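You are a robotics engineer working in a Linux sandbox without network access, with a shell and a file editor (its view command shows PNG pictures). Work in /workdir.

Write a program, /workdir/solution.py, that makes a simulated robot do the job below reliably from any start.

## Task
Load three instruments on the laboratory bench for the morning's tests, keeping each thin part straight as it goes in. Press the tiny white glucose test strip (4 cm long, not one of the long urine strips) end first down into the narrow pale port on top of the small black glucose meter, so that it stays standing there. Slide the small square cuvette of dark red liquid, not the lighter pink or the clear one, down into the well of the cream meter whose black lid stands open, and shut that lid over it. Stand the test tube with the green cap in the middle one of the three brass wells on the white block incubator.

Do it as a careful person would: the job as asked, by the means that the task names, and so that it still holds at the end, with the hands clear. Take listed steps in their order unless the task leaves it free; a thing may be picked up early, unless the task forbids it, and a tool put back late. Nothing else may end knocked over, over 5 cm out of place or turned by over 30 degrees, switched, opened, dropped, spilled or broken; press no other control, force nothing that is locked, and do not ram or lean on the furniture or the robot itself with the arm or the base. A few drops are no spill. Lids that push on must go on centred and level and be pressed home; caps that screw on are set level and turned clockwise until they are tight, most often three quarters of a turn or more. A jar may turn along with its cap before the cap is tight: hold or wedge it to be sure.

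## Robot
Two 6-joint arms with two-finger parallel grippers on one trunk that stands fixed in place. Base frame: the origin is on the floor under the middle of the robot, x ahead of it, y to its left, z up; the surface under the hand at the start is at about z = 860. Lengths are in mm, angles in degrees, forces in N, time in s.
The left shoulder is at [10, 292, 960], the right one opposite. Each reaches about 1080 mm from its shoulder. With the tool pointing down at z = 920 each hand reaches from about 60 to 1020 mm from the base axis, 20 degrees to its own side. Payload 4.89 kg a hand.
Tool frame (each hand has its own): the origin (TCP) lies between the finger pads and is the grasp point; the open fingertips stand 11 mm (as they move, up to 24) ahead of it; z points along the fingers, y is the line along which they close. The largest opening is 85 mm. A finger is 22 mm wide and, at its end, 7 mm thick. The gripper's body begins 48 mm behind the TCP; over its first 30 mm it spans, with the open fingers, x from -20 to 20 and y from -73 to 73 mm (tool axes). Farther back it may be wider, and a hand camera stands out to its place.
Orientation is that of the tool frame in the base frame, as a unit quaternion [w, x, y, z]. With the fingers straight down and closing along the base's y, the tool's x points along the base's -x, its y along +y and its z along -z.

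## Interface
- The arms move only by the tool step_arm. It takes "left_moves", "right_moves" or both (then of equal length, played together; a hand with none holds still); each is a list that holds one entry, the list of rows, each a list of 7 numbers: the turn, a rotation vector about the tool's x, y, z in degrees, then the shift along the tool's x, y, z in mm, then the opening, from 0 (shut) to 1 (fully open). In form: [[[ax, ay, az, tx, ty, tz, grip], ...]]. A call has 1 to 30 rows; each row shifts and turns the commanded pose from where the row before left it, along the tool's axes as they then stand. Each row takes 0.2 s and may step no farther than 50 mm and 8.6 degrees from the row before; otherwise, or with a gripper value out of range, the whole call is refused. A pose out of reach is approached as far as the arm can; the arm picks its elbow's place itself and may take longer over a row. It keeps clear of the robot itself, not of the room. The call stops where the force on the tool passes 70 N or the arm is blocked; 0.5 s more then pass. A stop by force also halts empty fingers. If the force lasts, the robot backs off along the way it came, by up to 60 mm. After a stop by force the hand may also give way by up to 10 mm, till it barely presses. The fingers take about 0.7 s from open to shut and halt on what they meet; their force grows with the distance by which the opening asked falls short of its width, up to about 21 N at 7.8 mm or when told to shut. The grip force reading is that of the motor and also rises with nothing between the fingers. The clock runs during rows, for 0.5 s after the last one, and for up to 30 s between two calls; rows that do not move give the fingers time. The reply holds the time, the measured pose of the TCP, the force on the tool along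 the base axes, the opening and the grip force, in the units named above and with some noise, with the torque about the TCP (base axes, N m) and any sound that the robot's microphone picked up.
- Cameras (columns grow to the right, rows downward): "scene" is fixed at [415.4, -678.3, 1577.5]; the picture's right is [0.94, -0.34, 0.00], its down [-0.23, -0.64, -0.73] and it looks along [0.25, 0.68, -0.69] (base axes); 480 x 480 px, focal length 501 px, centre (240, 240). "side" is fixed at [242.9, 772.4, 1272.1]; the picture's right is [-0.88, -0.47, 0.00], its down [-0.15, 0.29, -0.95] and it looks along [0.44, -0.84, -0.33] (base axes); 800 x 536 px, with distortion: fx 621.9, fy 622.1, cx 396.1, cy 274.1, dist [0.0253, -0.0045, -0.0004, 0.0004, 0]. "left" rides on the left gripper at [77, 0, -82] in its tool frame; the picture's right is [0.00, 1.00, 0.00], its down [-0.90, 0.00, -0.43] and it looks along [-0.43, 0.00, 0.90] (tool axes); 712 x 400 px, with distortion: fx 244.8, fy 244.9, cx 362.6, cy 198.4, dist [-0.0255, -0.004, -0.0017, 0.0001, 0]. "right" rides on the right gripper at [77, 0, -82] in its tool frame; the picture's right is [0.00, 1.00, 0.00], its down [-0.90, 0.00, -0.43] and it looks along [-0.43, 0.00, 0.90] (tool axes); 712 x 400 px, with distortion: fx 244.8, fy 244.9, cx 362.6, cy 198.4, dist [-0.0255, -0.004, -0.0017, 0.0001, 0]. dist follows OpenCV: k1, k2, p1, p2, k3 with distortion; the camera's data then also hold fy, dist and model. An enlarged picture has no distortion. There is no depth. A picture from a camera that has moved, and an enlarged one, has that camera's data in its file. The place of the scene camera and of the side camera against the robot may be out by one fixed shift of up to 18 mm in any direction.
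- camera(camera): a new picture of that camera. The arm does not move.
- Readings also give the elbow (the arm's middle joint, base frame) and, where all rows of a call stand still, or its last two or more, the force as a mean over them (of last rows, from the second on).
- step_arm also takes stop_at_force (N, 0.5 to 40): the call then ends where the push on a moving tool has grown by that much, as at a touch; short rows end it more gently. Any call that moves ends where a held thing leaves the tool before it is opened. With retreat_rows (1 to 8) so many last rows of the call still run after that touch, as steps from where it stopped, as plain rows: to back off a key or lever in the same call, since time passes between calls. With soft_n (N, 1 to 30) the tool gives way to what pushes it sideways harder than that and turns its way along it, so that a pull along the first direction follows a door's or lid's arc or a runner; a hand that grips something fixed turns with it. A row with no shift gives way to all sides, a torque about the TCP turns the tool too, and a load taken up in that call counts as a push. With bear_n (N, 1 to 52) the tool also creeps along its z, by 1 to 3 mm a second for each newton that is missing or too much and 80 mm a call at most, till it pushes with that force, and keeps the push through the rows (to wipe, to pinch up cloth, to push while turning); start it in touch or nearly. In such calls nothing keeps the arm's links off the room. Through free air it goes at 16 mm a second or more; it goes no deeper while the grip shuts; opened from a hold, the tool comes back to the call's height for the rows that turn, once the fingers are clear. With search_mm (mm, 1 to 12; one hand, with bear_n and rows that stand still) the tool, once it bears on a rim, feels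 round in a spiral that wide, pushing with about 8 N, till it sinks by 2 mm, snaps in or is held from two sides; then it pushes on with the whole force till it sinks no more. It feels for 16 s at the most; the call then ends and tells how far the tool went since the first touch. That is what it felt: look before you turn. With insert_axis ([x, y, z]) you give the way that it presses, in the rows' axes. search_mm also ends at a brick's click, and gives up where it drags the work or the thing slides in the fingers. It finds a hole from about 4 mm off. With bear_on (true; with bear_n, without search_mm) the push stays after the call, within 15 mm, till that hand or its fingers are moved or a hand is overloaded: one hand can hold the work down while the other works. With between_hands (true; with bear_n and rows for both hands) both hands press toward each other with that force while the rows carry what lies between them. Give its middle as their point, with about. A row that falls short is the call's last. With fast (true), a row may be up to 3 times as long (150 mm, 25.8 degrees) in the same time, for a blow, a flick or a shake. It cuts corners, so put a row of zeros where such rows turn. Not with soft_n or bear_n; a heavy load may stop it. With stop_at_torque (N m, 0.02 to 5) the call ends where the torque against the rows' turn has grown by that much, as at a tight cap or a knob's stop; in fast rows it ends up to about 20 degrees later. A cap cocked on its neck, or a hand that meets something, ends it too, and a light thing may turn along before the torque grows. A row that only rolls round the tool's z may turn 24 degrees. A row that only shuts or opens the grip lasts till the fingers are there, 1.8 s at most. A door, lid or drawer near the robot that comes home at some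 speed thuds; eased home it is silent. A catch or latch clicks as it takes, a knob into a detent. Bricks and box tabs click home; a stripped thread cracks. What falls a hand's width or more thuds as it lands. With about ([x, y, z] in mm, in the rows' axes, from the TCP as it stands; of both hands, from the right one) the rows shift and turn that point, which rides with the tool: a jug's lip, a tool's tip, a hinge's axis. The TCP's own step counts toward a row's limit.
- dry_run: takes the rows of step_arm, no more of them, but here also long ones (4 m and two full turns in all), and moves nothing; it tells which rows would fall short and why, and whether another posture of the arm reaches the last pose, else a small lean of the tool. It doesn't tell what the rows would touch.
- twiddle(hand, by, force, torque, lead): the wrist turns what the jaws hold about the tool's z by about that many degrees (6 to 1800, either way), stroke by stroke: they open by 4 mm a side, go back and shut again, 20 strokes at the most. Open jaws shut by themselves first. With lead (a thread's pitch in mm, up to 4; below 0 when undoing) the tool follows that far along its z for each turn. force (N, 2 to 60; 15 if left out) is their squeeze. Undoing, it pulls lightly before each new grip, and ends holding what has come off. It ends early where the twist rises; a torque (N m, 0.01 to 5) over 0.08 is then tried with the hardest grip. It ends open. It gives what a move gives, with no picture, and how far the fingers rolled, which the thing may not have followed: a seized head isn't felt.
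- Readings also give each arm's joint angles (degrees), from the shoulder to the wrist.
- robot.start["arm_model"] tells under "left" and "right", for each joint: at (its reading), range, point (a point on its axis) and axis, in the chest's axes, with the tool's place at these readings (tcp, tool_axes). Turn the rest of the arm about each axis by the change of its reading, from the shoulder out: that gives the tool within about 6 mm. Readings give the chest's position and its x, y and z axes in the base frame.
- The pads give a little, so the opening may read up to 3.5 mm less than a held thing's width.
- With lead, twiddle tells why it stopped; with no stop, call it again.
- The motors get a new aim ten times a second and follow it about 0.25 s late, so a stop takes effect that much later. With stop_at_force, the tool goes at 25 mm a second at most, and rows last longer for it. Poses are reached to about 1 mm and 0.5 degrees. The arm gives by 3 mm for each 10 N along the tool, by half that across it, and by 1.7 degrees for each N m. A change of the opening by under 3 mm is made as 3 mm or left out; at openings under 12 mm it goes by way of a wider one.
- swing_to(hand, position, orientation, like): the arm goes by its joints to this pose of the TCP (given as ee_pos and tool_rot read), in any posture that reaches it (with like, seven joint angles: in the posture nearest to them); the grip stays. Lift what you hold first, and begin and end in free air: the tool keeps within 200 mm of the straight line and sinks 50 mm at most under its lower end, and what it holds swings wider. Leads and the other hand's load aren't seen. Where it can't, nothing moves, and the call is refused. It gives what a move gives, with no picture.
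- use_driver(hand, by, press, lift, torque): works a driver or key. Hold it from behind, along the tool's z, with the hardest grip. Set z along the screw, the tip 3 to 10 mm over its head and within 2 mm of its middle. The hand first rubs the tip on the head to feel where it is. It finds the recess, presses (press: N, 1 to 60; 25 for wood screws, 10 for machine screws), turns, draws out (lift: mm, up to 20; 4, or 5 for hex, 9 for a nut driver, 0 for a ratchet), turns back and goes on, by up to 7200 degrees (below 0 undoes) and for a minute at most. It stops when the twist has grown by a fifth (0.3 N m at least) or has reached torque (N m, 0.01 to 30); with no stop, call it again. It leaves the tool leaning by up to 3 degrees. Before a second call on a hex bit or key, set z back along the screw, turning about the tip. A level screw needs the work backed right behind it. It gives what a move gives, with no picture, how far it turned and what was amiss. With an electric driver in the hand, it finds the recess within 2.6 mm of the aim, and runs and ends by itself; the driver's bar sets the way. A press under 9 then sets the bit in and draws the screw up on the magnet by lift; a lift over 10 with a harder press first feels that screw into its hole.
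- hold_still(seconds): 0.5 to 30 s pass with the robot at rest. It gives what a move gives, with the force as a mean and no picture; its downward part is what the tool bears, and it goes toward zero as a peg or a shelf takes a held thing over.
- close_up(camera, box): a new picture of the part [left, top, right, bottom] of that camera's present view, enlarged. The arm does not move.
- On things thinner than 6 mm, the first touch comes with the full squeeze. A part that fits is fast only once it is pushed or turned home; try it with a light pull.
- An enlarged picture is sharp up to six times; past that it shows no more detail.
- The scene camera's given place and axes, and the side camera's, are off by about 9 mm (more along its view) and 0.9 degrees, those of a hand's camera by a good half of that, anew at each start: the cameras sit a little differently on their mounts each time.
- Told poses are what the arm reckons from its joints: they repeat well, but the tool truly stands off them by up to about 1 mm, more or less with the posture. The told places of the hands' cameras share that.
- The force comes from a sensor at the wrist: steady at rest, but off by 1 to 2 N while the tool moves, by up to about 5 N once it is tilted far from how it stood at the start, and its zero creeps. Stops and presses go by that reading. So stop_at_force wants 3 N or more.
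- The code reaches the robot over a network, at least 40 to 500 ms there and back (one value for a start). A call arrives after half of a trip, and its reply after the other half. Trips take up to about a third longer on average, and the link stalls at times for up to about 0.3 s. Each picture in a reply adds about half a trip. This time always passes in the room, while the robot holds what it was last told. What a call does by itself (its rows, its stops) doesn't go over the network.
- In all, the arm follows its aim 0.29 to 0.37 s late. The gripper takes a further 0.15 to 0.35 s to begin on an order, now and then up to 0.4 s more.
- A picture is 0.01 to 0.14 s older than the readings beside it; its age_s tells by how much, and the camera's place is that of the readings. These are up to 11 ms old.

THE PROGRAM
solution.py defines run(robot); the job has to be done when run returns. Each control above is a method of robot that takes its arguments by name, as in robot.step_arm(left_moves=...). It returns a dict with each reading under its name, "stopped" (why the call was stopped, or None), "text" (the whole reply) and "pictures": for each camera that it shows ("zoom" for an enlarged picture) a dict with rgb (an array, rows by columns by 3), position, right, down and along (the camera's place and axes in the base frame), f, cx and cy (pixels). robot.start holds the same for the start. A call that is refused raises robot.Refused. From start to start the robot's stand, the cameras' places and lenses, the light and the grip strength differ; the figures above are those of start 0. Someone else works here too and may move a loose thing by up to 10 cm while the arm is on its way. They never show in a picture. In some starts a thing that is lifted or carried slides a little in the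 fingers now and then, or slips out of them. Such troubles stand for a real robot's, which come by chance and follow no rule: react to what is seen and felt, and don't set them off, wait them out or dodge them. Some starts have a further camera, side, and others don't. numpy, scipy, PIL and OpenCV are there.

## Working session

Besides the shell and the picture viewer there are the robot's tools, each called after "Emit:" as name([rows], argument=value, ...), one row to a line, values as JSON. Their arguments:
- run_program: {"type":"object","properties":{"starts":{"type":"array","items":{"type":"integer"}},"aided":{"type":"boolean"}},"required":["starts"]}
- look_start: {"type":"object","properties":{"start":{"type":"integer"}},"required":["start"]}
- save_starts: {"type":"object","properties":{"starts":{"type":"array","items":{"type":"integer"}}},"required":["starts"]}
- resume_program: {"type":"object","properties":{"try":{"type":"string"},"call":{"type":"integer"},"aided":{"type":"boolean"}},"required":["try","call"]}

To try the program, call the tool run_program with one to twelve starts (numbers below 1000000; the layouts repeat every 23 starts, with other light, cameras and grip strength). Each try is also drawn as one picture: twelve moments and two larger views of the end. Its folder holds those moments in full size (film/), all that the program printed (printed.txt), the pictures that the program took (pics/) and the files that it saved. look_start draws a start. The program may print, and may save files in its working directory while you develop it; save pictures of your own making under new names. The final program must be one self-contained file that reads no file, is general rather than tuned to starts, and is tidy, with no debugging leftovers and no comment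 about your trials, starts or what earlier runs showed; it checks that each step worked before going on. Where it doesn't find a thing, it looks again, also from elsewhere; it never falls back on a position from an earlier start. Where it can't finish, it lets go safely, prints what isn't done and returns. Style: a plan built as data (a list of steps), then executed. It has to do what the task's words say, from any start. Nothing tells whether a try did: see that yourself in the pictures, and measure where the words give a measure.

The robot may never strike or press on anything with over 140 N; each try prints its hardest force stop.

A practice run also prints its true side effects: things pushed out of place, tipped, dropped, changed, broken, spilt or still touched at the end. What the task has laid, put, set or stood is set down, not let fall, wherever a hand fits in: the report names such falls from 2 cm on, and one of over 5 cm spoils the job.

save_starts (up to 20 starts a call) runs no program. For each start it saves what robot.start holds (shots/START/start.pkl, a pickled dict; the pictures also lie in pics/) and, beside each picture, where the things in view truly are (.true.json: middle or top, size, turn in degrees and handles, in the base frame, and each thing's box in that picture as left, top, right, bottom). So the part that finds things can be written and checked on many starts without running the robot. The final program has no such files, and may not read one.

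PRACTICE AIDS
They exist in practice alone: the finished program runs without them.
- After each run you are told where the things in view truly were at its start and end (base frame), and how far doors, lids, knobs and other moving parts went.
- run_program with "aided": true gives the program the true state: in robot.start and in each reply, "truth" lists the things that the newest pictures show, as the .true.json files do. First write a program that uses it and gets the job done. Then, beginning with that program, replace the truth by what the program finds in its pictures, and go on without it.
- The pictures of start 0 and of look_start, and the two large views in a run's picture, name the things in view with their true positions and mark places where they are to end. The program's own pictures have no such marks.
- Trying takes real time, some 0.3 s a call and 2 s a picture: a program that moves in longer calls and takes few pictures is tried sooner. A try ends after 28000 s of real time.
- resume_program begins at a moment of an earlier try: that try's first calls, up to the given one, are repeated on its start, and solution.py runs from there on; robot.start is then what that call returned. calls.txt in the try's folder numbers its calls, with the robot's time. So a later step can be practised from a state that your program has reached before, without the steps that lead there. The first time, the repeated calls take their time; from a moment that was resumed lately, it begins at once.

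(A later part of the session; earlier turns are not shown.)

```bash
cd /workdir && cat build.sh && wc -l src/*.py && ls runs | tail -10
```

```text
#!/bin/sh
cd /workdir; cat src/*.py > solution.py
[ "$1" = debug ] && cat dev/footer.py >> solution.py
python3 -m py_compile solution.py && echo built $(wc -l < solution.py)
   96 src/a_geometry.py
  247 src/b_vision.py
  184 src/c_things.py
  133 src/d_arm.py
  333 src/e_steps.py
   71 src/f_plan.py
 1064 total
014_start24
014_start25
014_start26
014_start27
015_start19
016_start23
017_start23
018_start23
019_start23
020_start23
```

```bash
cd /workdir && cat src/a*.py src/b*.py
```

```text
"""Loads three bench instruments: strip into the glucose meter, cuvette into the
haemoglobin meter (then its lid is shut), green-capped tube into the incubator.

All places come from the hand cameras. A thing is spotted by its colours in a wide
picture and then measured by fitting the outline of its model to close-ups.
Lengths are in mm, angles in degrees, poses are 4 x 4 matrices in the base frame.
"""
from collections import namedtuple
from contextlib import suppress
from dataclasses import dataclass
from itertools import islice, product

import cv2
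import numpy as np
from scipy.ndimage import map_coordinates
from scipy.optimize import least_squares
from scipy.spatial.transform import Rotation


# ---------------------------------------------------------------- geometry

def pose(position=(0, 0, 0), turn=(0, 0, 0)):
    """The pose with this position and this rotation vector."""
    matrix = np.eye(4)
    matrix[:3, :3] = Rotation.from_rotvec(turn, degrees=True).as_matrix()
    matrix[:3, 3] = position
    return matrix


def shift(x=0.0, y=0.0, z=0.0):
    return pose((x, y, z))


def turn(x=0.0, y=0.0, z=0.0):
    return pose(turn=(x, y, z))


def inverse(matrix):
    return np.linalg.inv(matrix)


def apply(matrix, points):
    return np.asarray(points, float) @ matrix[:3, :3].T + matrix[:3, 3]


def rotation_vector(matrix):
    return Rotation.from_matrix(matrix[:3, :3]).as_rotvec(degrees=True)


def distance(first, second):
    return float(np.linalg.norm(first[:3, 3] - second[:3, 3]))


def angle(first, second):
    return float(np.linalg.norm(rotation_vector(inverse(first) @ second)))


def mirrored(matrix):
    """The same pose on the robot's other side."""
    mirror = np.diag([1, -1, 1, 1])
    return mirror @ matrix @ mirror


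def facing(matrix):
    """The upright pose, turned half round if its x points toward the robot."""
    return matrix if matrix[0, 0] >= 0 else matrix @ turn(z=180)


def box(xs, ys, zs, radius=0.0):
    """Points whose hull is the box with these ranges and rounded edges."""
    ranges = np.sort(np.array([xs, ys, zs], float)) + [radius, -radius]
    corners = np.array(list(product(*ranges)))
    if not radius:
        return corners
    ball = np.array([v for v in product((-1, -0.5, 0, 0.5, 1), repeat=3) if max(map(abs, v)) == 1])
    ball = radius * ball / np.linalg.norm(ball, axis=1, keepdims=True)
    return (corners[:, None] + ball).reshape(-1, 3)


def circle(radius, z, y=0.0, count=36):
    around = np.linspace(0, 2 * np.pi, count, endpoint=False)
    return np.array([(radius * np.cos(a), y + radius * np.sin(a), z) for a in around])


def lathe(profile, y=0.0):
    """Points whose hull is the upright round body with these (radius, height) pairs."""
    return np.vstack([circle(radius, z, y) for radius, z in profile])


def grid(xs, ys, zs):
    return np.array(list(product(xs, ys, zs)), float)


def hand(tilt=0.0, yaw=0.0):
    """The tool pointing down, its fingers tipped forward by `tilt` and then turned by `yaw`."""
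    return turn(z=yaw) @ turn(y=180 - tilt)


# ---------------------------------------------------------------- pictures

def ramp(values, low, high):
    return np.clip((values - low) / (high - low), 0, 1)


# Tones are linear in the colours and serve to find outlines.
TONES = {
    'light': lambda r, g, b: (r + g + b) / 3,
    'dark': lambda r, g, b: -(r + g + b) / 3,
    'red': lambda r, g, b: r - (g + b) / 2,
    'green': lambda r, g, b: g - (r + b) / 2,
    'yellow': lambda r, g, b: (r + g) / 2 - b,
    'purple': lambda r, g, b: 0.3 * r + 0.6 * b - g,
}

# Colours go from 0 to 1 and serve to tell one thing from another.
COLOURS = {
    'black': lambda r, g, b: ramp(np.max([r, g, b], 0), 0.45, 0.25),
    'pale': lambda r, g, b: ramp(np.min([r, g, b], 0), 0.35, 0.6),
    'purple': lambda r, g, b: (ramp(((r + b) / 2 - g) / (g + 0.1), 0.03, 0.13)
                               * ramp(b - r, -0.02, 0.01) * ramp(r - g, -0.04, -0.01)),
    'deep red': lambda r, g, b: ramp((np.maximum(g, b) + 0.02) / (r + 0.02), 0.52, 0.4),
    'green': lambda r, g, b: ramp((g - np.maximum(r, b)) / (g + 0.05), 0.1, 0.25),
    'brass': lambda r, g, b: ramp((r - b) / (r + 0.05), 0.25, 0.45) * ramp((g - b) / (r + 0.05), 0.08, 0.18),
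}


def told_pose(picture):
    """Where the robot reckons the camera was for this picture."""
    axes = np.column_stack([picture[key] for key in ('right', 'down', 'along')])
    return pose(picture['position'], rotation_vector(axes))


class Camera:
    """The lens that took a picture, at a pose."""

    def __init__(self, picture, place):
        self.place = place
        self.focal = np.array([picture['f'], picture.get('fy', picture['f'])])
        self.centre = np.array([picture['cx'], picture['cy']]) - 0.5
        self.distortion = picture.get('dist', np.zeros(5))
        self.size = np.array(np.shape(picture['rgb'])[1::-1])

    def project(self, points):
        local = apply(inverse(self.place), points)
        x, y = (local[..., i] / np.maximum(local[..., 2], 1) for i in (0, 1))
        k1, k2, p1, p2, k3 = self.distortion
        r2 = np.minimum(x * x + y * y, 3.5)
        radial = 1 + r2 * (k1 + r2 * (k2 + r2 * k3))
        bent = np.stack([x * radial + 2 * p1 * x * y + p2 * (r2 + 2 * x * x),
                         y * radial + 2 * p2 * x * y + p1 * (r2 + 2 * y * y)], -1)
        return bent * self.focal + self.centre

    def scale(self, point):
        """Pixels for each mm at this point."""
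        return self.focal[0] / max(apply(inverse(self.place), point)[2], 1)

    def shows(self, pixels, margin=3):
        return np.all((pixels > margin) & (pixels < self.size - 1 - margin), -1)

    def frame(self, points, margin):
        """The box of the picture round these points, with `margin` mm to spare."""
        pixels = self.project(points)
        low, high = pixels.min(0), pixels.max(0)
        half = (high - low) / 2 + margin * self.scale(points.mean(0))
        half = self.size * np.clip(np.max(half / self.size), 1 / 12, 1 / 2)
        middle = np.clip((low + high) / 2, half, self.size - half)
        return [int(round(value)) for value in (*(middle - half), *(middle + half))]


class View(Camera):
    """A picture with its camera; colours are scaled so that pale greys are about 1."""

    def __init__(self, picture, place):
        super().__init__(picture, place)
        rgb = np.asarray(picture['rgb'], np.float32)
        self.rgb = rgb / self.white(rgb)
        self.maps = {}

    @staticmethod
    def white(rgb):
        pixels = rgb[::4, ::4].reshape(-1, 3)
        high, low = pixels.max(1), pixels.min(1)
        grey = (high > 0.5 * np.percentile(high, 95)) & (high < 250) & (low > 0.75 * high)
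        return np.median(pixels[grey], 0) if grey.sum() > 100 else np.float32([180, 180, 180])

    def sample(self, rule, pixels, blur=1.0):
        """What the rule makes of the colours at these pixels."""
        if (rule, blur) not in self.maps:
            self.maps[rule, blur] = rule(*cv2.split(cv2.GaussianBlur(self.rgb, (0, 0), blur)))
        return map_coordinates(self.maps[rule, blur], [pixels[..., 1], pixels[..., 0]], order=1, mode='nearest')


# ---------------------------------------------------------------- spotting by colour

# Points of a thing, in its own frame, that have a colour or (wanted=False) lack it.
Probe = namedtuple('Probe', 'colour points wanted', defaults=[True])


def agreement(view, probe, points):
    """How well the picture bears a probe out, for each set of its placed points."""
    pixels = view.project(points)
    found = view.sample(COLOURS[probe.colour], pixels, 0.7)
    return np.mean((found if probe.wanted else 1 - found) * view.shows(pixels), -1)


def likeness(view, probes, placed):
    return min(agreement(view, probe, apply(placed, probe.points)) for probe in probes)


def sightings(view, probes, height, headings, count=4):
    """The likeliest upright poses, best first, of a thing whose origin is at this height."""
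    span = np.arange(-340, 340, 2.5)
    spots = np.stack(np.meshgrid(span + view.place[0, 3], span + view.place[1, 3], height), -1).reshape(-1, 3)
    spots = spots[agreement(view, probes[0], spots[:, None] + probes[0].points) > 0.15]
    found = []
    for yaw in headings:
        kept, score = spots, np.full(len(spots), 1 - abs(yaw) / 2000)
        for probe in probes:
            score = score * agreement(view, probe, kept[:, None] + apply(turn(z=yaw), probe.points))
            kept, score = kept[score > 0.12], score[score > 0.12]
        found.append(np.column_stack([score, np.full(len(kept), yaw), kept]))
    found, best = np.vstack(found), []
    while len(found) and len(best) < count:
        top = found[np.argmax(found[:, 0])]
        near = np.linalg.norm(found[:, 2:] - top[2:], axis=1) < 25
        peak = found[near & (found[:, 0] > 0.9 * top[0]) & (abs(found[:, 1] - top[1]) < 90)].mean(0)
        best.append(pose(peak[2:], (0, 0, peak[1])))
        found = found[~near]
    return best


# ---------------------------------------------------------------- fitting outlines

# A convex part shows more of its tone than what lies round it. `clean` picks the
# points of its outline where that holds.
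Part = namedtuple('Part', 'points tone clean', defaults=[None])
Outline = namedtuple('Outline', 'view tone points normals')
Fit = namedtuple('Fit', 'pose quality')

FAINTEST_EDGE = 0.008
VIEWS_DISAGREE = 0.8  # by so much the told poses of two pictures may be off against each other


def outline(view, part, placed, spacing=4.0):
    """Evenly spaced model points on the part's outline, with their outward normals in the picture."""
    pixels = view.project(apply(placed, part.points))
    ring = cv2.convexHull(pixels.astype(np.float32), returnPoints=False)[:, 0]
    ring = np.append(ring, ring[0])
    sides = np.diff(pixels[ring], axis=0)
    lengths = np.linalg.norm(sides, axis=1) + 1e-9
    marks = np.append(0, np.cumsum(lengths))
    stations = np.arange(spacing / 2, marks[-1], max(spacing, marks[-1] / 1000))
    side = np.searchsorted(marks, stations) - 1
    points = np.column_stack([np.interp(stations, marks, part.points[ring, i]) for i in range(3)])
    normals = (sides / lengths[:, None])[side, ::-1] * [1, -1]
    good = view.shows(view.project(apply(placed, points)), 6)
    if part.clean:
        good &= part.clean(*points.T)
    return Outline(view, TONES[part.tone], points[good], normals[good])


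def outlines(views, parts, placed):
    lines = [outline(view, part, placed) for view in views for part in parts]
    return [line for line in lines if len(line.points)]


def best_offset(lines, placed, reach):
    """The shift in one picture, up to `reach` mm, that lays the outlines on the strongest edges."""
    view = lines[0].view
    span = reach * view.scale(apply(placed, lines[0].points.mean(0)))
    steps = np.linspace(-span, span, 2 * int(np.clip(span / 1.5, 1, 30)) + 1)
    offsets = np.array(list(product(steps, steps)))
    score = np.zeros(len(offsets))
    stride = 1 + sum(len(line.points) for line in lines) // 120
    for line in lines:
        pixels = view.project(apply(placed, line.points[::stride]))[:, None] + offsets
        across = 3 * line.normals[::stride, None]
        fall = view.sample(line.tone, pixels - across, 2.0) - view.sample(line.tone, pixels + across, 2.0)
        score += np.clip(fall, -0.25, 0.25).sum(0)
    return offsets[np.argmax(score)]


def find_edges(line, pixels, span):
    """For each pixel the strongest fall of the tone along its normal, and whether there is one."""
    steps = np.arange(-span - 1, span + 1.1, 0.5)
    across = pixels[:, None] + steps[:, None] * line.normals[:, None]
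    sideways = (line.normals[:, ::-1] * [1, -1])[:, None]
    profile = np.mean([line.view.sample(line.tone, across + s * sideways) for s in (-1.5, 0, 1.5)], 0)
    fall = (profile[:, :-4] - profile[:, 4:]) / 2
    peak = np.argmax(fall, 1)
    inner = np.clip(peak, 1, fall.shape[1] - 2)
    before, top, after = (fall[np.arange(len(fall)), inner + i] for i in (-1, 0, 1))
    between = np.clip((before - after) / (2 * (before - 2 * top + after) - 1e-9), -1, 1)
    along = steps[inner + 2] + 0.5 * between
    return pixels + along[:, None] * line.normals, (peak == inner) & (top > FAINTEST_EDGE)


def share_on_edges(view, parts, placed, slack):
    """How much of the parts' outline lies on an edge, if the picture may be off by `slack` mm."""
    lines = outlines([view], parts, placed)
    if not lines:
        return 0.0
    offset, hits = best_offset(lines, placed, slack), []
    for line in lines:
        pixels = view.project(apply(placed, line.points)) + offset
        edges, found = find_edges(line, pixels, 4)
        hits.append(found & (np.linalg.norm(edges - pixels, axis=1) < 2.5))
    return float(np.concatenate(hits).mean())


def fit(views, parts, guess, freedom, reach=6.0):
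    """The pose near the guess that lays the parts' outlines on the edges in the views.

    `freedom` is how far the guess may be out, along and about its own axes. The
    quality is the share of the outline that lies on an edge, in the worst view.
    """
    freedom = np.array(freedom, float)
    change = np.zeros(6)

    def changed(values):
        return guess @ pose(*(values * freedom).reshape(2, 3))

    def misses(values):
        placed = changed(values)
        return np.concatenate([np.sum((line.view.project(apply(placed, line.points)) - edges) * line.normals, 1)
                               for line, edges in zip(lines, targets)])

    for number, span in enumerate((8, 7, 6, 5, 4, 4)):
        placed = changed(change)
        lines = outlines(views, parts, placed)
        if len({line.view for line in lines}) < len(views):
            return Fit(guess, 0.0)
        offsets = {view: best_offset([line for line in lines if line.view is view], placed, reach)
                   if reach and number == 0 else 0 for view in views}
        starts = [line.view.project(apply(placed, line.points)) + offsets[line.view] for line in lines]
        targets, found = zip(*[find_edges(line, start, span) for line, start in zip(lines, starts)])
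        found = np.concatenate(found)
        weights = found * 1.0
        for _ in range(3):
            change = least_squares(lambda values: np.append(weights * misses(values), 3 * values), change).x
            weights = found / np.hypot(1, misses(change) / (span / 3))
    placed, slack = changed(change), VIEWS_DISAGREE if reach and len(views) > 1 else 0
    return Fit(placed, min(share_on_edges(view, parts, placed, slack) for view in views))
```

```bash
cd /workdir && cat src/c*.py src/d*.py
```

```text
# ---------------------------------------------------------------- the things

BENCH = 860.0


def finger_parts():
    """The pads of the fully open fingers and their grey backings, in the tool frame."""
    arc = np.linspace(0, np.pi / 2, 7)
    profile = [(side * (6.09 + 4.83 * np.cos(a)), 6.19 + 4.83 * np.sin(a)) for side in (-1, 1) for a in arc]
    profile += [(-10.92, -26), (10.92, -26)]
    pads = [Part(np.array([(x, side * y, z) for x, z in profile for y in (42.49, 44.02)]), 'dark',
                 lambda x, y, z: z > -24) for side in (-1, 1)]
    backings = [Part(grid([10.92], [side * 44.02, side * 49.1], [-26, 0]), 'light',
                     lambda x, y, z: (z > -23) & (z < -3) & (abs(y) > 47)) for side in (-1, 1)]
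    return pads + backings


FINGERS = finger_parts()

# Tool poses from which the bench is searched, given for its left half.
OVER_BARE_BENCH = [shift(x, y, 1150) @ hand(-30) for x, y in ((330, 250), (330, 380), (400, 180))]
OVER_FRONT_ROW = [shift(x, y, 1100) @ hand() for x, y in
                  ((540, 400), (540, 130), (650, 280), (650, 520), (650, 20), (440, 450), (440, 100))]
BEFORE_BACK_ROW = [shift(x, y, 1120) @ hand(30) for x, y in ((720, 130), (680, 20), (680, 230), (600, 100))]

# How an item is held: the tool's pose in its frame, the opening before the grip and in it,
# what shows of the item in the fingers, and how far it may have moved there.
Grip = namedtuple('Grip', 'tool opening width parts freedom', defaults=[None, None])


@dataclass(eq=False)
class Thing:
    """What the robot looks for. Its frame is upright, with the origin in the middle of a
    standing item's foot or of a holder's floor, so a seated item has its holder's pose."""

    name: str
    heights: tuple                       # of the origin over the bench
    core: list                           # probes of its own colours
    surroundings: list                   # probes that tell it from its like
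    parts: list
    looks: list                          # tool poses in its frame from which it is measured
    stations: list = ()
    headings: tuple = range(-40, 41, 10)
    depth: float = 0                     # of the hole in which the origin lies
    grip: Grip = None
    symmetry: tuple = (0, 90, 180, 270)  # turns about z after which it is the same
    fallen: tuple = ()                   # the same item, lying
    item_pose: np.ndarray = None         # of a lying thing: the item's own frame in this one


def lying(name, core, surroundings, parts, item_pose, pinch, width):
    """A fallen item, in a frame under its coloured part with x toward its top; it is pinched at x = `pinch`."""
    return Thing(name, (0, 20, 35, 60), core, surroundings, parts,
                 looks=[shift(0, y, 150) @ hand() for y in (35, -35)], headings=range(-180, 180, 8),
                 grip=Grip(shift(pinch, 0, 24) @ hand(), width[1] + 13, width), item_pose=item_pose)


def lying_strip(half_width, height, roll, width):
    return lying(
        'the fallen strip',
        core=[Probe('purple', grid([0], [0], [height / 2])), Probe('brass', grid([-18], [0], [height / 2]))],
        surroundings=[Probe('purple', circle(11, height / 2, count=10), False)],
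        parts=[Part(box((-4.25, 4.25), (-half_width, half_width), (0, height)), 'purple'),
               Part(box((-21.5, -14.5), (-half_width, half_width), (0.1, height - 0.1)), 'yellow')],
        item_pose=shift(-22.75, 0, height / 2) @ turn(y=90) @ turn(z=roll), pinch=-17, width=width)


STRIP_GRIP = Grip(
    tool=shift(z=44) @ hand(yaw=-90), opening=30, width=(0.7, 3.5),
    parts=[Part(box((-0.8, 0.8), (-3.5, 3.5), (0, 16)), 'light', lambda x, y, z: (z < 9) & (y > 3.4))],
    freedom=(0.3, 0.05, 4, 0.01, 0.01, 0.01))

STRIP = Thing(
    'the glucose strip', heights=(4,), depth=14, grip=STRIP_GRIP, symmetry=(0, 180),
    core=[Probe('purple', grid([0], [2.5], [22.5]))],
    surroundings=[Probe('purple', circle(10, 20, count=10), False), Probe('pale', grid([-8, 8], [-10, 10], [14]))],
    parts=[Part(box((-1, 1), (-3.45, 3.45), (18.5, 27)), 'purple', lambda x, y, z: z < 26.5)],
    stations=[mirrored(station) for station in OVER_FRONT_ROW],
    looks=[shift(-100, -77, 75) @ STRIP_GRIP.tool, shift(z=30) @ STRIP_GRIP.tool],
    fallen=(lying_strip(3.4, 1.8, 0, (3.5, 8)), lying_strip(0.95, 7, 90, (0.7, 3.5))))

PORT = Thing(
    "the glucose meter's port", heights=(60,), depth=14,
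    core=[Probe('pale', grid([-8, 8], [-8, 8], [14]))],
    surroundings=[Probe('black', grid([-18, -8, 2], [-32, -26], [0])),
                  Probe('black', grid([-18, -8, 2], [26, 32], [0])),
                  Probe('black', grid([-17], [-18, 0, 18], [0]))],
    parts=[Part(box((-12, 12), (-14.1, 14.1), (-2, 14), 1), 'light', lambda x, y, z: z > 3),
           Part(grid([-1.22, 1.22], [-3.96, 3.96], [13.7]), 'dark')],
    stations=STRIP.stations,
    looks=[shift(-20, -77, 45) @ STRIP_GRIP.tool, shift(-20, 0, 36) @ STRIP_GRIP.tool])

CUVETTE_BODY = box((-6.18, 6.18), (-6.18, 6.18), (0.5, 39.3))
CUVETTE_NECK = Part(grid([-6.18], [-6.18, 6.18], [30, 39.3]), 'red', lambda x, y, z: z > 39.2)

CUVETTE_GRIP = Grip(
    tool=shift(z=39) @ hand(30) @ shift(z=-12), opening=32, width=(10, 15),
    parts=[Part(CUVETTE_BODY, 'red', lambda x, y, z: z < 30), CUVETTE_NECK],
    freedom=(0.3, 0.3, 4, 0.3, 0.5, 0.01))

LYING_CUVETTE = lying(
    'the fallen cuvette',
    core=[Probe('deep red', grid([0], [0], [9])), Probe('deep red', grid([-14, -7, 7, 12], [0], [9]))],
    surroundings=[Probe('deep red', grid([-14, 0, 14], [-15, 15], [6.5]), False),
                  Probe('deep red', grid([-28, 28], [0], [6.5]), False), Probe('pale', grid([23], [0], [10]))],
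    parts=[Part(box((-19.5, 19.3), (-6.18, 6.18), (0.3, 12.7)), 'red', lambda x, y, z: x < 19),
           Part(grid([19.5, 25.7], [-6.3, 6.3], [12.8]), 'light', lambda x, y, z: x > 21)],
    item_pose=shift(-20, 0, 6.5) @ turn(y=90), pinch=-13, width=(10, 15))

CUVETTE = Thing(
    'the dark red cuvette', heights=(5,), depth=15, grip=CUVETTE_GRIP,
    core=[Probe('deep red', grid([-6], [0], [27, 33]))],
    surroundings=[Probe('pale', grid([-3, 3], [-3, 3], [46])),
                  Probe('deep red', grid([-6], [-14, 14], [24, 34]), False),
                  Probe('deep red', grid([10], [-8, 0, 8], [50]), False)],
    parts=[Part(CUVETTE_BODY, 'red', lambda x, y, z: (z > 23) & (z < 38.5)), CUVETTE_NECK],
    stations=STRIP.stations[1:] + STRIP.stations[:1],
    looks=[shift(-5, 0, 85) @ CUVETTE_GRIP.tool, shift(z=35) @ CUVETTE_GRIP.tool],
    fallen=(LYING_CUVETTE,))

WELL = Thing(
    "the cream meter's well", heights=(72,), depth=20,
    core=[Probe('black', grid([-20], [-22, 0, 22], [20]))],
    surroundings=[Probe('pale', grid([-40, -60], [-25, 0, 25], [-3])),
                  Probe('pale', grid([-25, -10], [-52], [-3])),
                  Probe('pale', grid([-25, -10], [52], [-3])),
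                  Probe('black', grid([-29], [-24, 24], [4, 14])),
                  Probe('black', grid([0, 20], [-23, 23], [20]))],
    parts=[Part(box((-28.9, 28.9), (-29.8, 29.8), (-3.5, 19.5), 1), 'dark', lambda x, y, z: x < -5)],
    stations=[mirrored(station) for station in BEFORE_BACK_ROW],
    looks=[shift(-60, -22, 60) @ CUVETTE_GRIP.tool, shift(-10, 22, 60) @ CUVETTE_GRIP.tool,
           shift(z=40) @ CUVETTE_GRIP.tool])

TUBE_CAP = lathe([(7.7, 83), (7.7, 99.7), (6.7, 100.7)])
TUBE_FOOT = lathe([(1, 1.5), (2.8, 2.2), (4.2, 3.4), (5.1, 5), (5.4, 6.8), (5.4, 14)])
TUBE_LAID = shift(-92, 0, 7.5) @ turn(y=90)

TUBE_GRIP = Grip(
    tool=shift(z=88) @ hand(40) @ shift(z=-10), opening=32, width=(11, 18),
    parts=[Part(TUBE_FOOT, 'purple', lambda x, y, z: z < 10),
           Part(TUBE_CAP, 'green', lambda x, y, z: (z < 83.2) & (abs(y) < 6))],
    freedom=(0.3, 0.3, 4, 1, 1, 0.01))

LYING_TUBE = lying(
    'the fallen tube',
    core=[Probe('green', grid([-3, 3], [-3, 3], [10])), Probe('purple', grid([-84, -78], [0], [7.5]))],
    surroundings=[Probe('green', circle(20, 7.5, count=10), False)],
    parts=[Part(apply(TUBE_LAID, TUBE_CAP), 'green', lambda x, y, z: x > -8.5),
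           Part(apply(TUBE_LAID, TUBE_FOOT), 'purple', lambda x, y, z: x < -79)],
    item_pose=TUBE_LAID, pinch=-50, width=(11, 18))

TUBE = Thing(
    'the green-capped tube', heights=(5,), headings=(0,), depth=35, grip=TUBE_GRIP,
    core=[Probe('green', grid([-3], [-3, 3], [90, 96]))],
    surroundings=[Probe('green', circle(4.5, 100, count=6)),
                  Probe('green', circle(14, 100, count=12)[[9, 10, 11, 0, 1, 2, 3]], False),
                  Probe('green', grid([-6], [0], [60, 70]), False)],
    parts=[Part(TUBE_CAP, 'green')],
    stations=OVER_FRONT_ROW,
    looks=[shift(0, -45, 75) @ TUBE_GRIP.tool, shift(0, 45, 75) @ TUBE_GRIP.tool, shift(z=35) @ TUBE_GRIP.tool],
    fallen=(LYING_TUBE,))

BRASS_WELL = Thing(
    'the middle brass well', heights=(88,), depth=37,
    core=[Probe('brass', grid([-16], [y - 6, y + 6], [12, 25])) for y in (0, -44, 44)],
    surroundings=[Probe('brass', grid([12], [-44, 0, 44], [37])),
                  Probe('brass', grid([0], [-22, 22], [30]), False),
                  Probe('brass', grid([0], [-70, 70], [20, 30]), False),
                  Probe('brass', grid([34], [-44, 0, 44], [37]), False)],
    parts=[Part(lathe([(16.5, 0), (16.5, 35.5), (15.6, 37)], y), 'yellow', lambda x, y, z: z > 12)
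           for y in (-44, 0, 44)],
    stations=BEFORE_BACK_ROW,
    looks=[shift(-50, -50, 75) @ TUBE_GRIP.tool, shift(z=62) @ TUBE_GRIP.tool])

# The lid, in a frame that turns with it about the hinge; shut, it has the well's axes.
HINGE = shift(x=43)
LID = [Part(box((-82.5, -2), (-39.9, 39.9), (-0.3, 54), 1), 'dark', lambda x, y, z: x < -25)]
LID_SHUT, LID_STOP = 2.5, 95
LID_TAB = np.array([-103, 0, 46.5])
LID_TAB_WIDTH, LID_TAB_OPENING = (40, 48), 64
LID_HAND = hand(48) @ shift(-4, 0, -19)  # from the tab, about which the lid turns between the pads
LID_LOOK = shift(-85, 0, 128) @ hand(48)


# ---------------------------------------------------------------- the arms

FULL_OPENING = 85.0
MOST_ROWS = 30
LANE_X = 650.0          # up to here the wrist is clear of the shelf, however the tool is held
UPRIGHT_TOOL_X = 750.0  # up to here it is so with the tool upright and low over the bench
CLEAR_HEIGHT = 140      # over the bench: all that stands in the lane is lower

# Poses for the left hand; the right one mirrors them.
PARKED = shift(300, 560, 1150) @ hand()
OFFERED = shift(450, 0, 1090) @ turn(x=-45) @ turn(z=-90)  # a lying thing's frame, held out to the other hand
BARE_SPOT = shift(430, 300, BENCH)

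# What an arm holds, as which thing it took it, and that thing's pose in the tool frame.
Load = namedtuple('Load', 'item taken in_hand')


class Setback(Exception):
    """A step did not work out; its job may be begun again."""


class Missing(Setback):
    """A thing was looked for from all stations and not found."""


class Arm:
    """One arm with its gripper and its camera."""

    def __init__(self, robot, side):
        self.robot, self.side = robot, side
        self.read(robot.start)
        self.aim = self.pose
        self.jaws = 1.0
        self.load = None
        self.partner = None
        self.places = {}
        self.lens = robot.start['pictures'][side]
        self.told_mount = self.mount = inverse(self.pose) @ told_pose(self.lens)

    def read(self, reply):
        w, x, y, z = reply[f'{self.side}_tool_rot']
        self.pose = pose(reply[f'{self.side}_ee_pos'], Rotation.from_quat([x, y, z, w]).as_rotvec(degrees=True))
        self.opening = reply[f'{self.side}_opening']

    def own_side(self, left_pose):
        """This arm's counterpart of a pose of the left hand."""
        return left_pose if self.side == 'left' else mirrored(left_pose)

    def play(self, rows, **options):
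        """Plays rows; tells why they were stopped, or None. A lost load is a setback."""
        rows = [[*map(float, row), self.jaws] for row in rows]
        reply = self.robot.step_arm(**{f'{self.side}_moves': [rows]}, **options)
        self.read(reply)
        stopped = reply['stopped']
        if stopped:
            on_line = 'lies on' in stopped
            self.aim = pose(self.pose[:3, 3], rotation_vector(self.aim if on_line else self.pose))
        if self.load and ('left the tool' in (stopped or '') or self.opening < self.load.taken.grip.width[0]):
            name, self.load = self.load.item.name, None
            raise Setback(f'{name} slipped out of the fingers')
        return stopped

    def move(self, goal, step=45.0, rest=1, guided=False, **options):
        """Goes straight to the goal; tells whether it got there without being stopped.

        Rows start from the robot's own aim, which is not told. The poses reached show
        where it is, unless the hand is guided by what it holds.
        """
        count = int(np.ceil(max(distance(self.aim, goal) / step, angle(self.aim, goal) / 8, 1)))
        travel, spin = (goal[:3, 3] - self.aim[:3, 3]) / count, rotation_vector(inverse(self.aim) @ goal) / count
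        rows = []
        for _ in range(count):
            rows.append([*spin, *(self.aim[:3, :3].T @ travel)])
            self.aim = shift(*travel) @ self.aim @ turn(*spin)
            if len(rows) == MOST_ROWS - rest:
                if self.play(rows, **options):
                    return False
                rows = []
        if self.play(rows + [np.zeros(6)] * max(rest, not rows), **options):
            return False
        if distance(self.pose, goal) > 8:
            self.aim = self.pose
            return False
        if not guided:
            error = inverse(self.aim) @ self.pose
            self.aim = self.aim @ pose(0.5 * error[:3, 3], 0.3 * rotation_vector(error))
        return True

    def go(self, goal, **options):
        """Goes straight to the goal, which nothing should hinder."""
        if not self.move(goal, **options):
            raise Setback(f'the {self.side} arm was held up on its way')

    def travel(self, goal):
        """Goes to the goal over what stands between: a short way directly, else along the lane."""
        start = self.aim
        top = max(start[2, 3], goal[2, 3])
        if distance(start, goal) < 160 and angle(start, goal) < 35:
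            corners = [shift(z=top - end[2, 3]) @ end for end in (start, goal)]
        else:
            hang = max(np.linalg.norm(self.load.in_hand[:3, 3]) if self.load else 0, 40)
            lane = BENCH + CLEAR_HEIGHT + hang
            corners = [shift(min(LANE_X - end[0, 3], 0), 0, max(lane - end[2, 3], 0)) @ end for end in (start, goal)]
        for corner in corners:
            if all(distance(corner, end) > 12 for end in (self.aim, goal)):
                self.go(corner, rest=0)
        self.go(goal, rest=2)

    def set_jaws(self, opening):
        self.jaws = float(min(opening / FULL_OPENING, 1))
        self.play([np.zeros(6)] * 2)

    def view(self, picture):
        """The view of a picture just taken, which also tells the tool's pose at rest."""
        self.pose = told_pose(picture) @ inverse(self.told_mount)
        return View(picture, self.pose @ self.mount)

    def picture(self):
        return self.view(self.robot.camera(camera=self.side)['pictures'][self.side])

    def close_up(self, parts, placed, margin=8.0):
        """An enlarged picture of where these parts or probes would be at this pose."""
        points = apply(placed, np.vstack([part.points for part in parts]))
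        frame = Camera(self.lens, self.pose @ self.mount).frame(points, margin)
        return self.view(self.robot.close_up(camera=self.side, box=frame)['pictures']['zoom'])

    def hand_close_up(self, parts, placed, margin=8.0):
        """The same for what rides with the hand, with poses in the tool frame."""
        view = self.close_up(parts, self.pose @ placed, margin)
        view.place = self.mount
        return view
```

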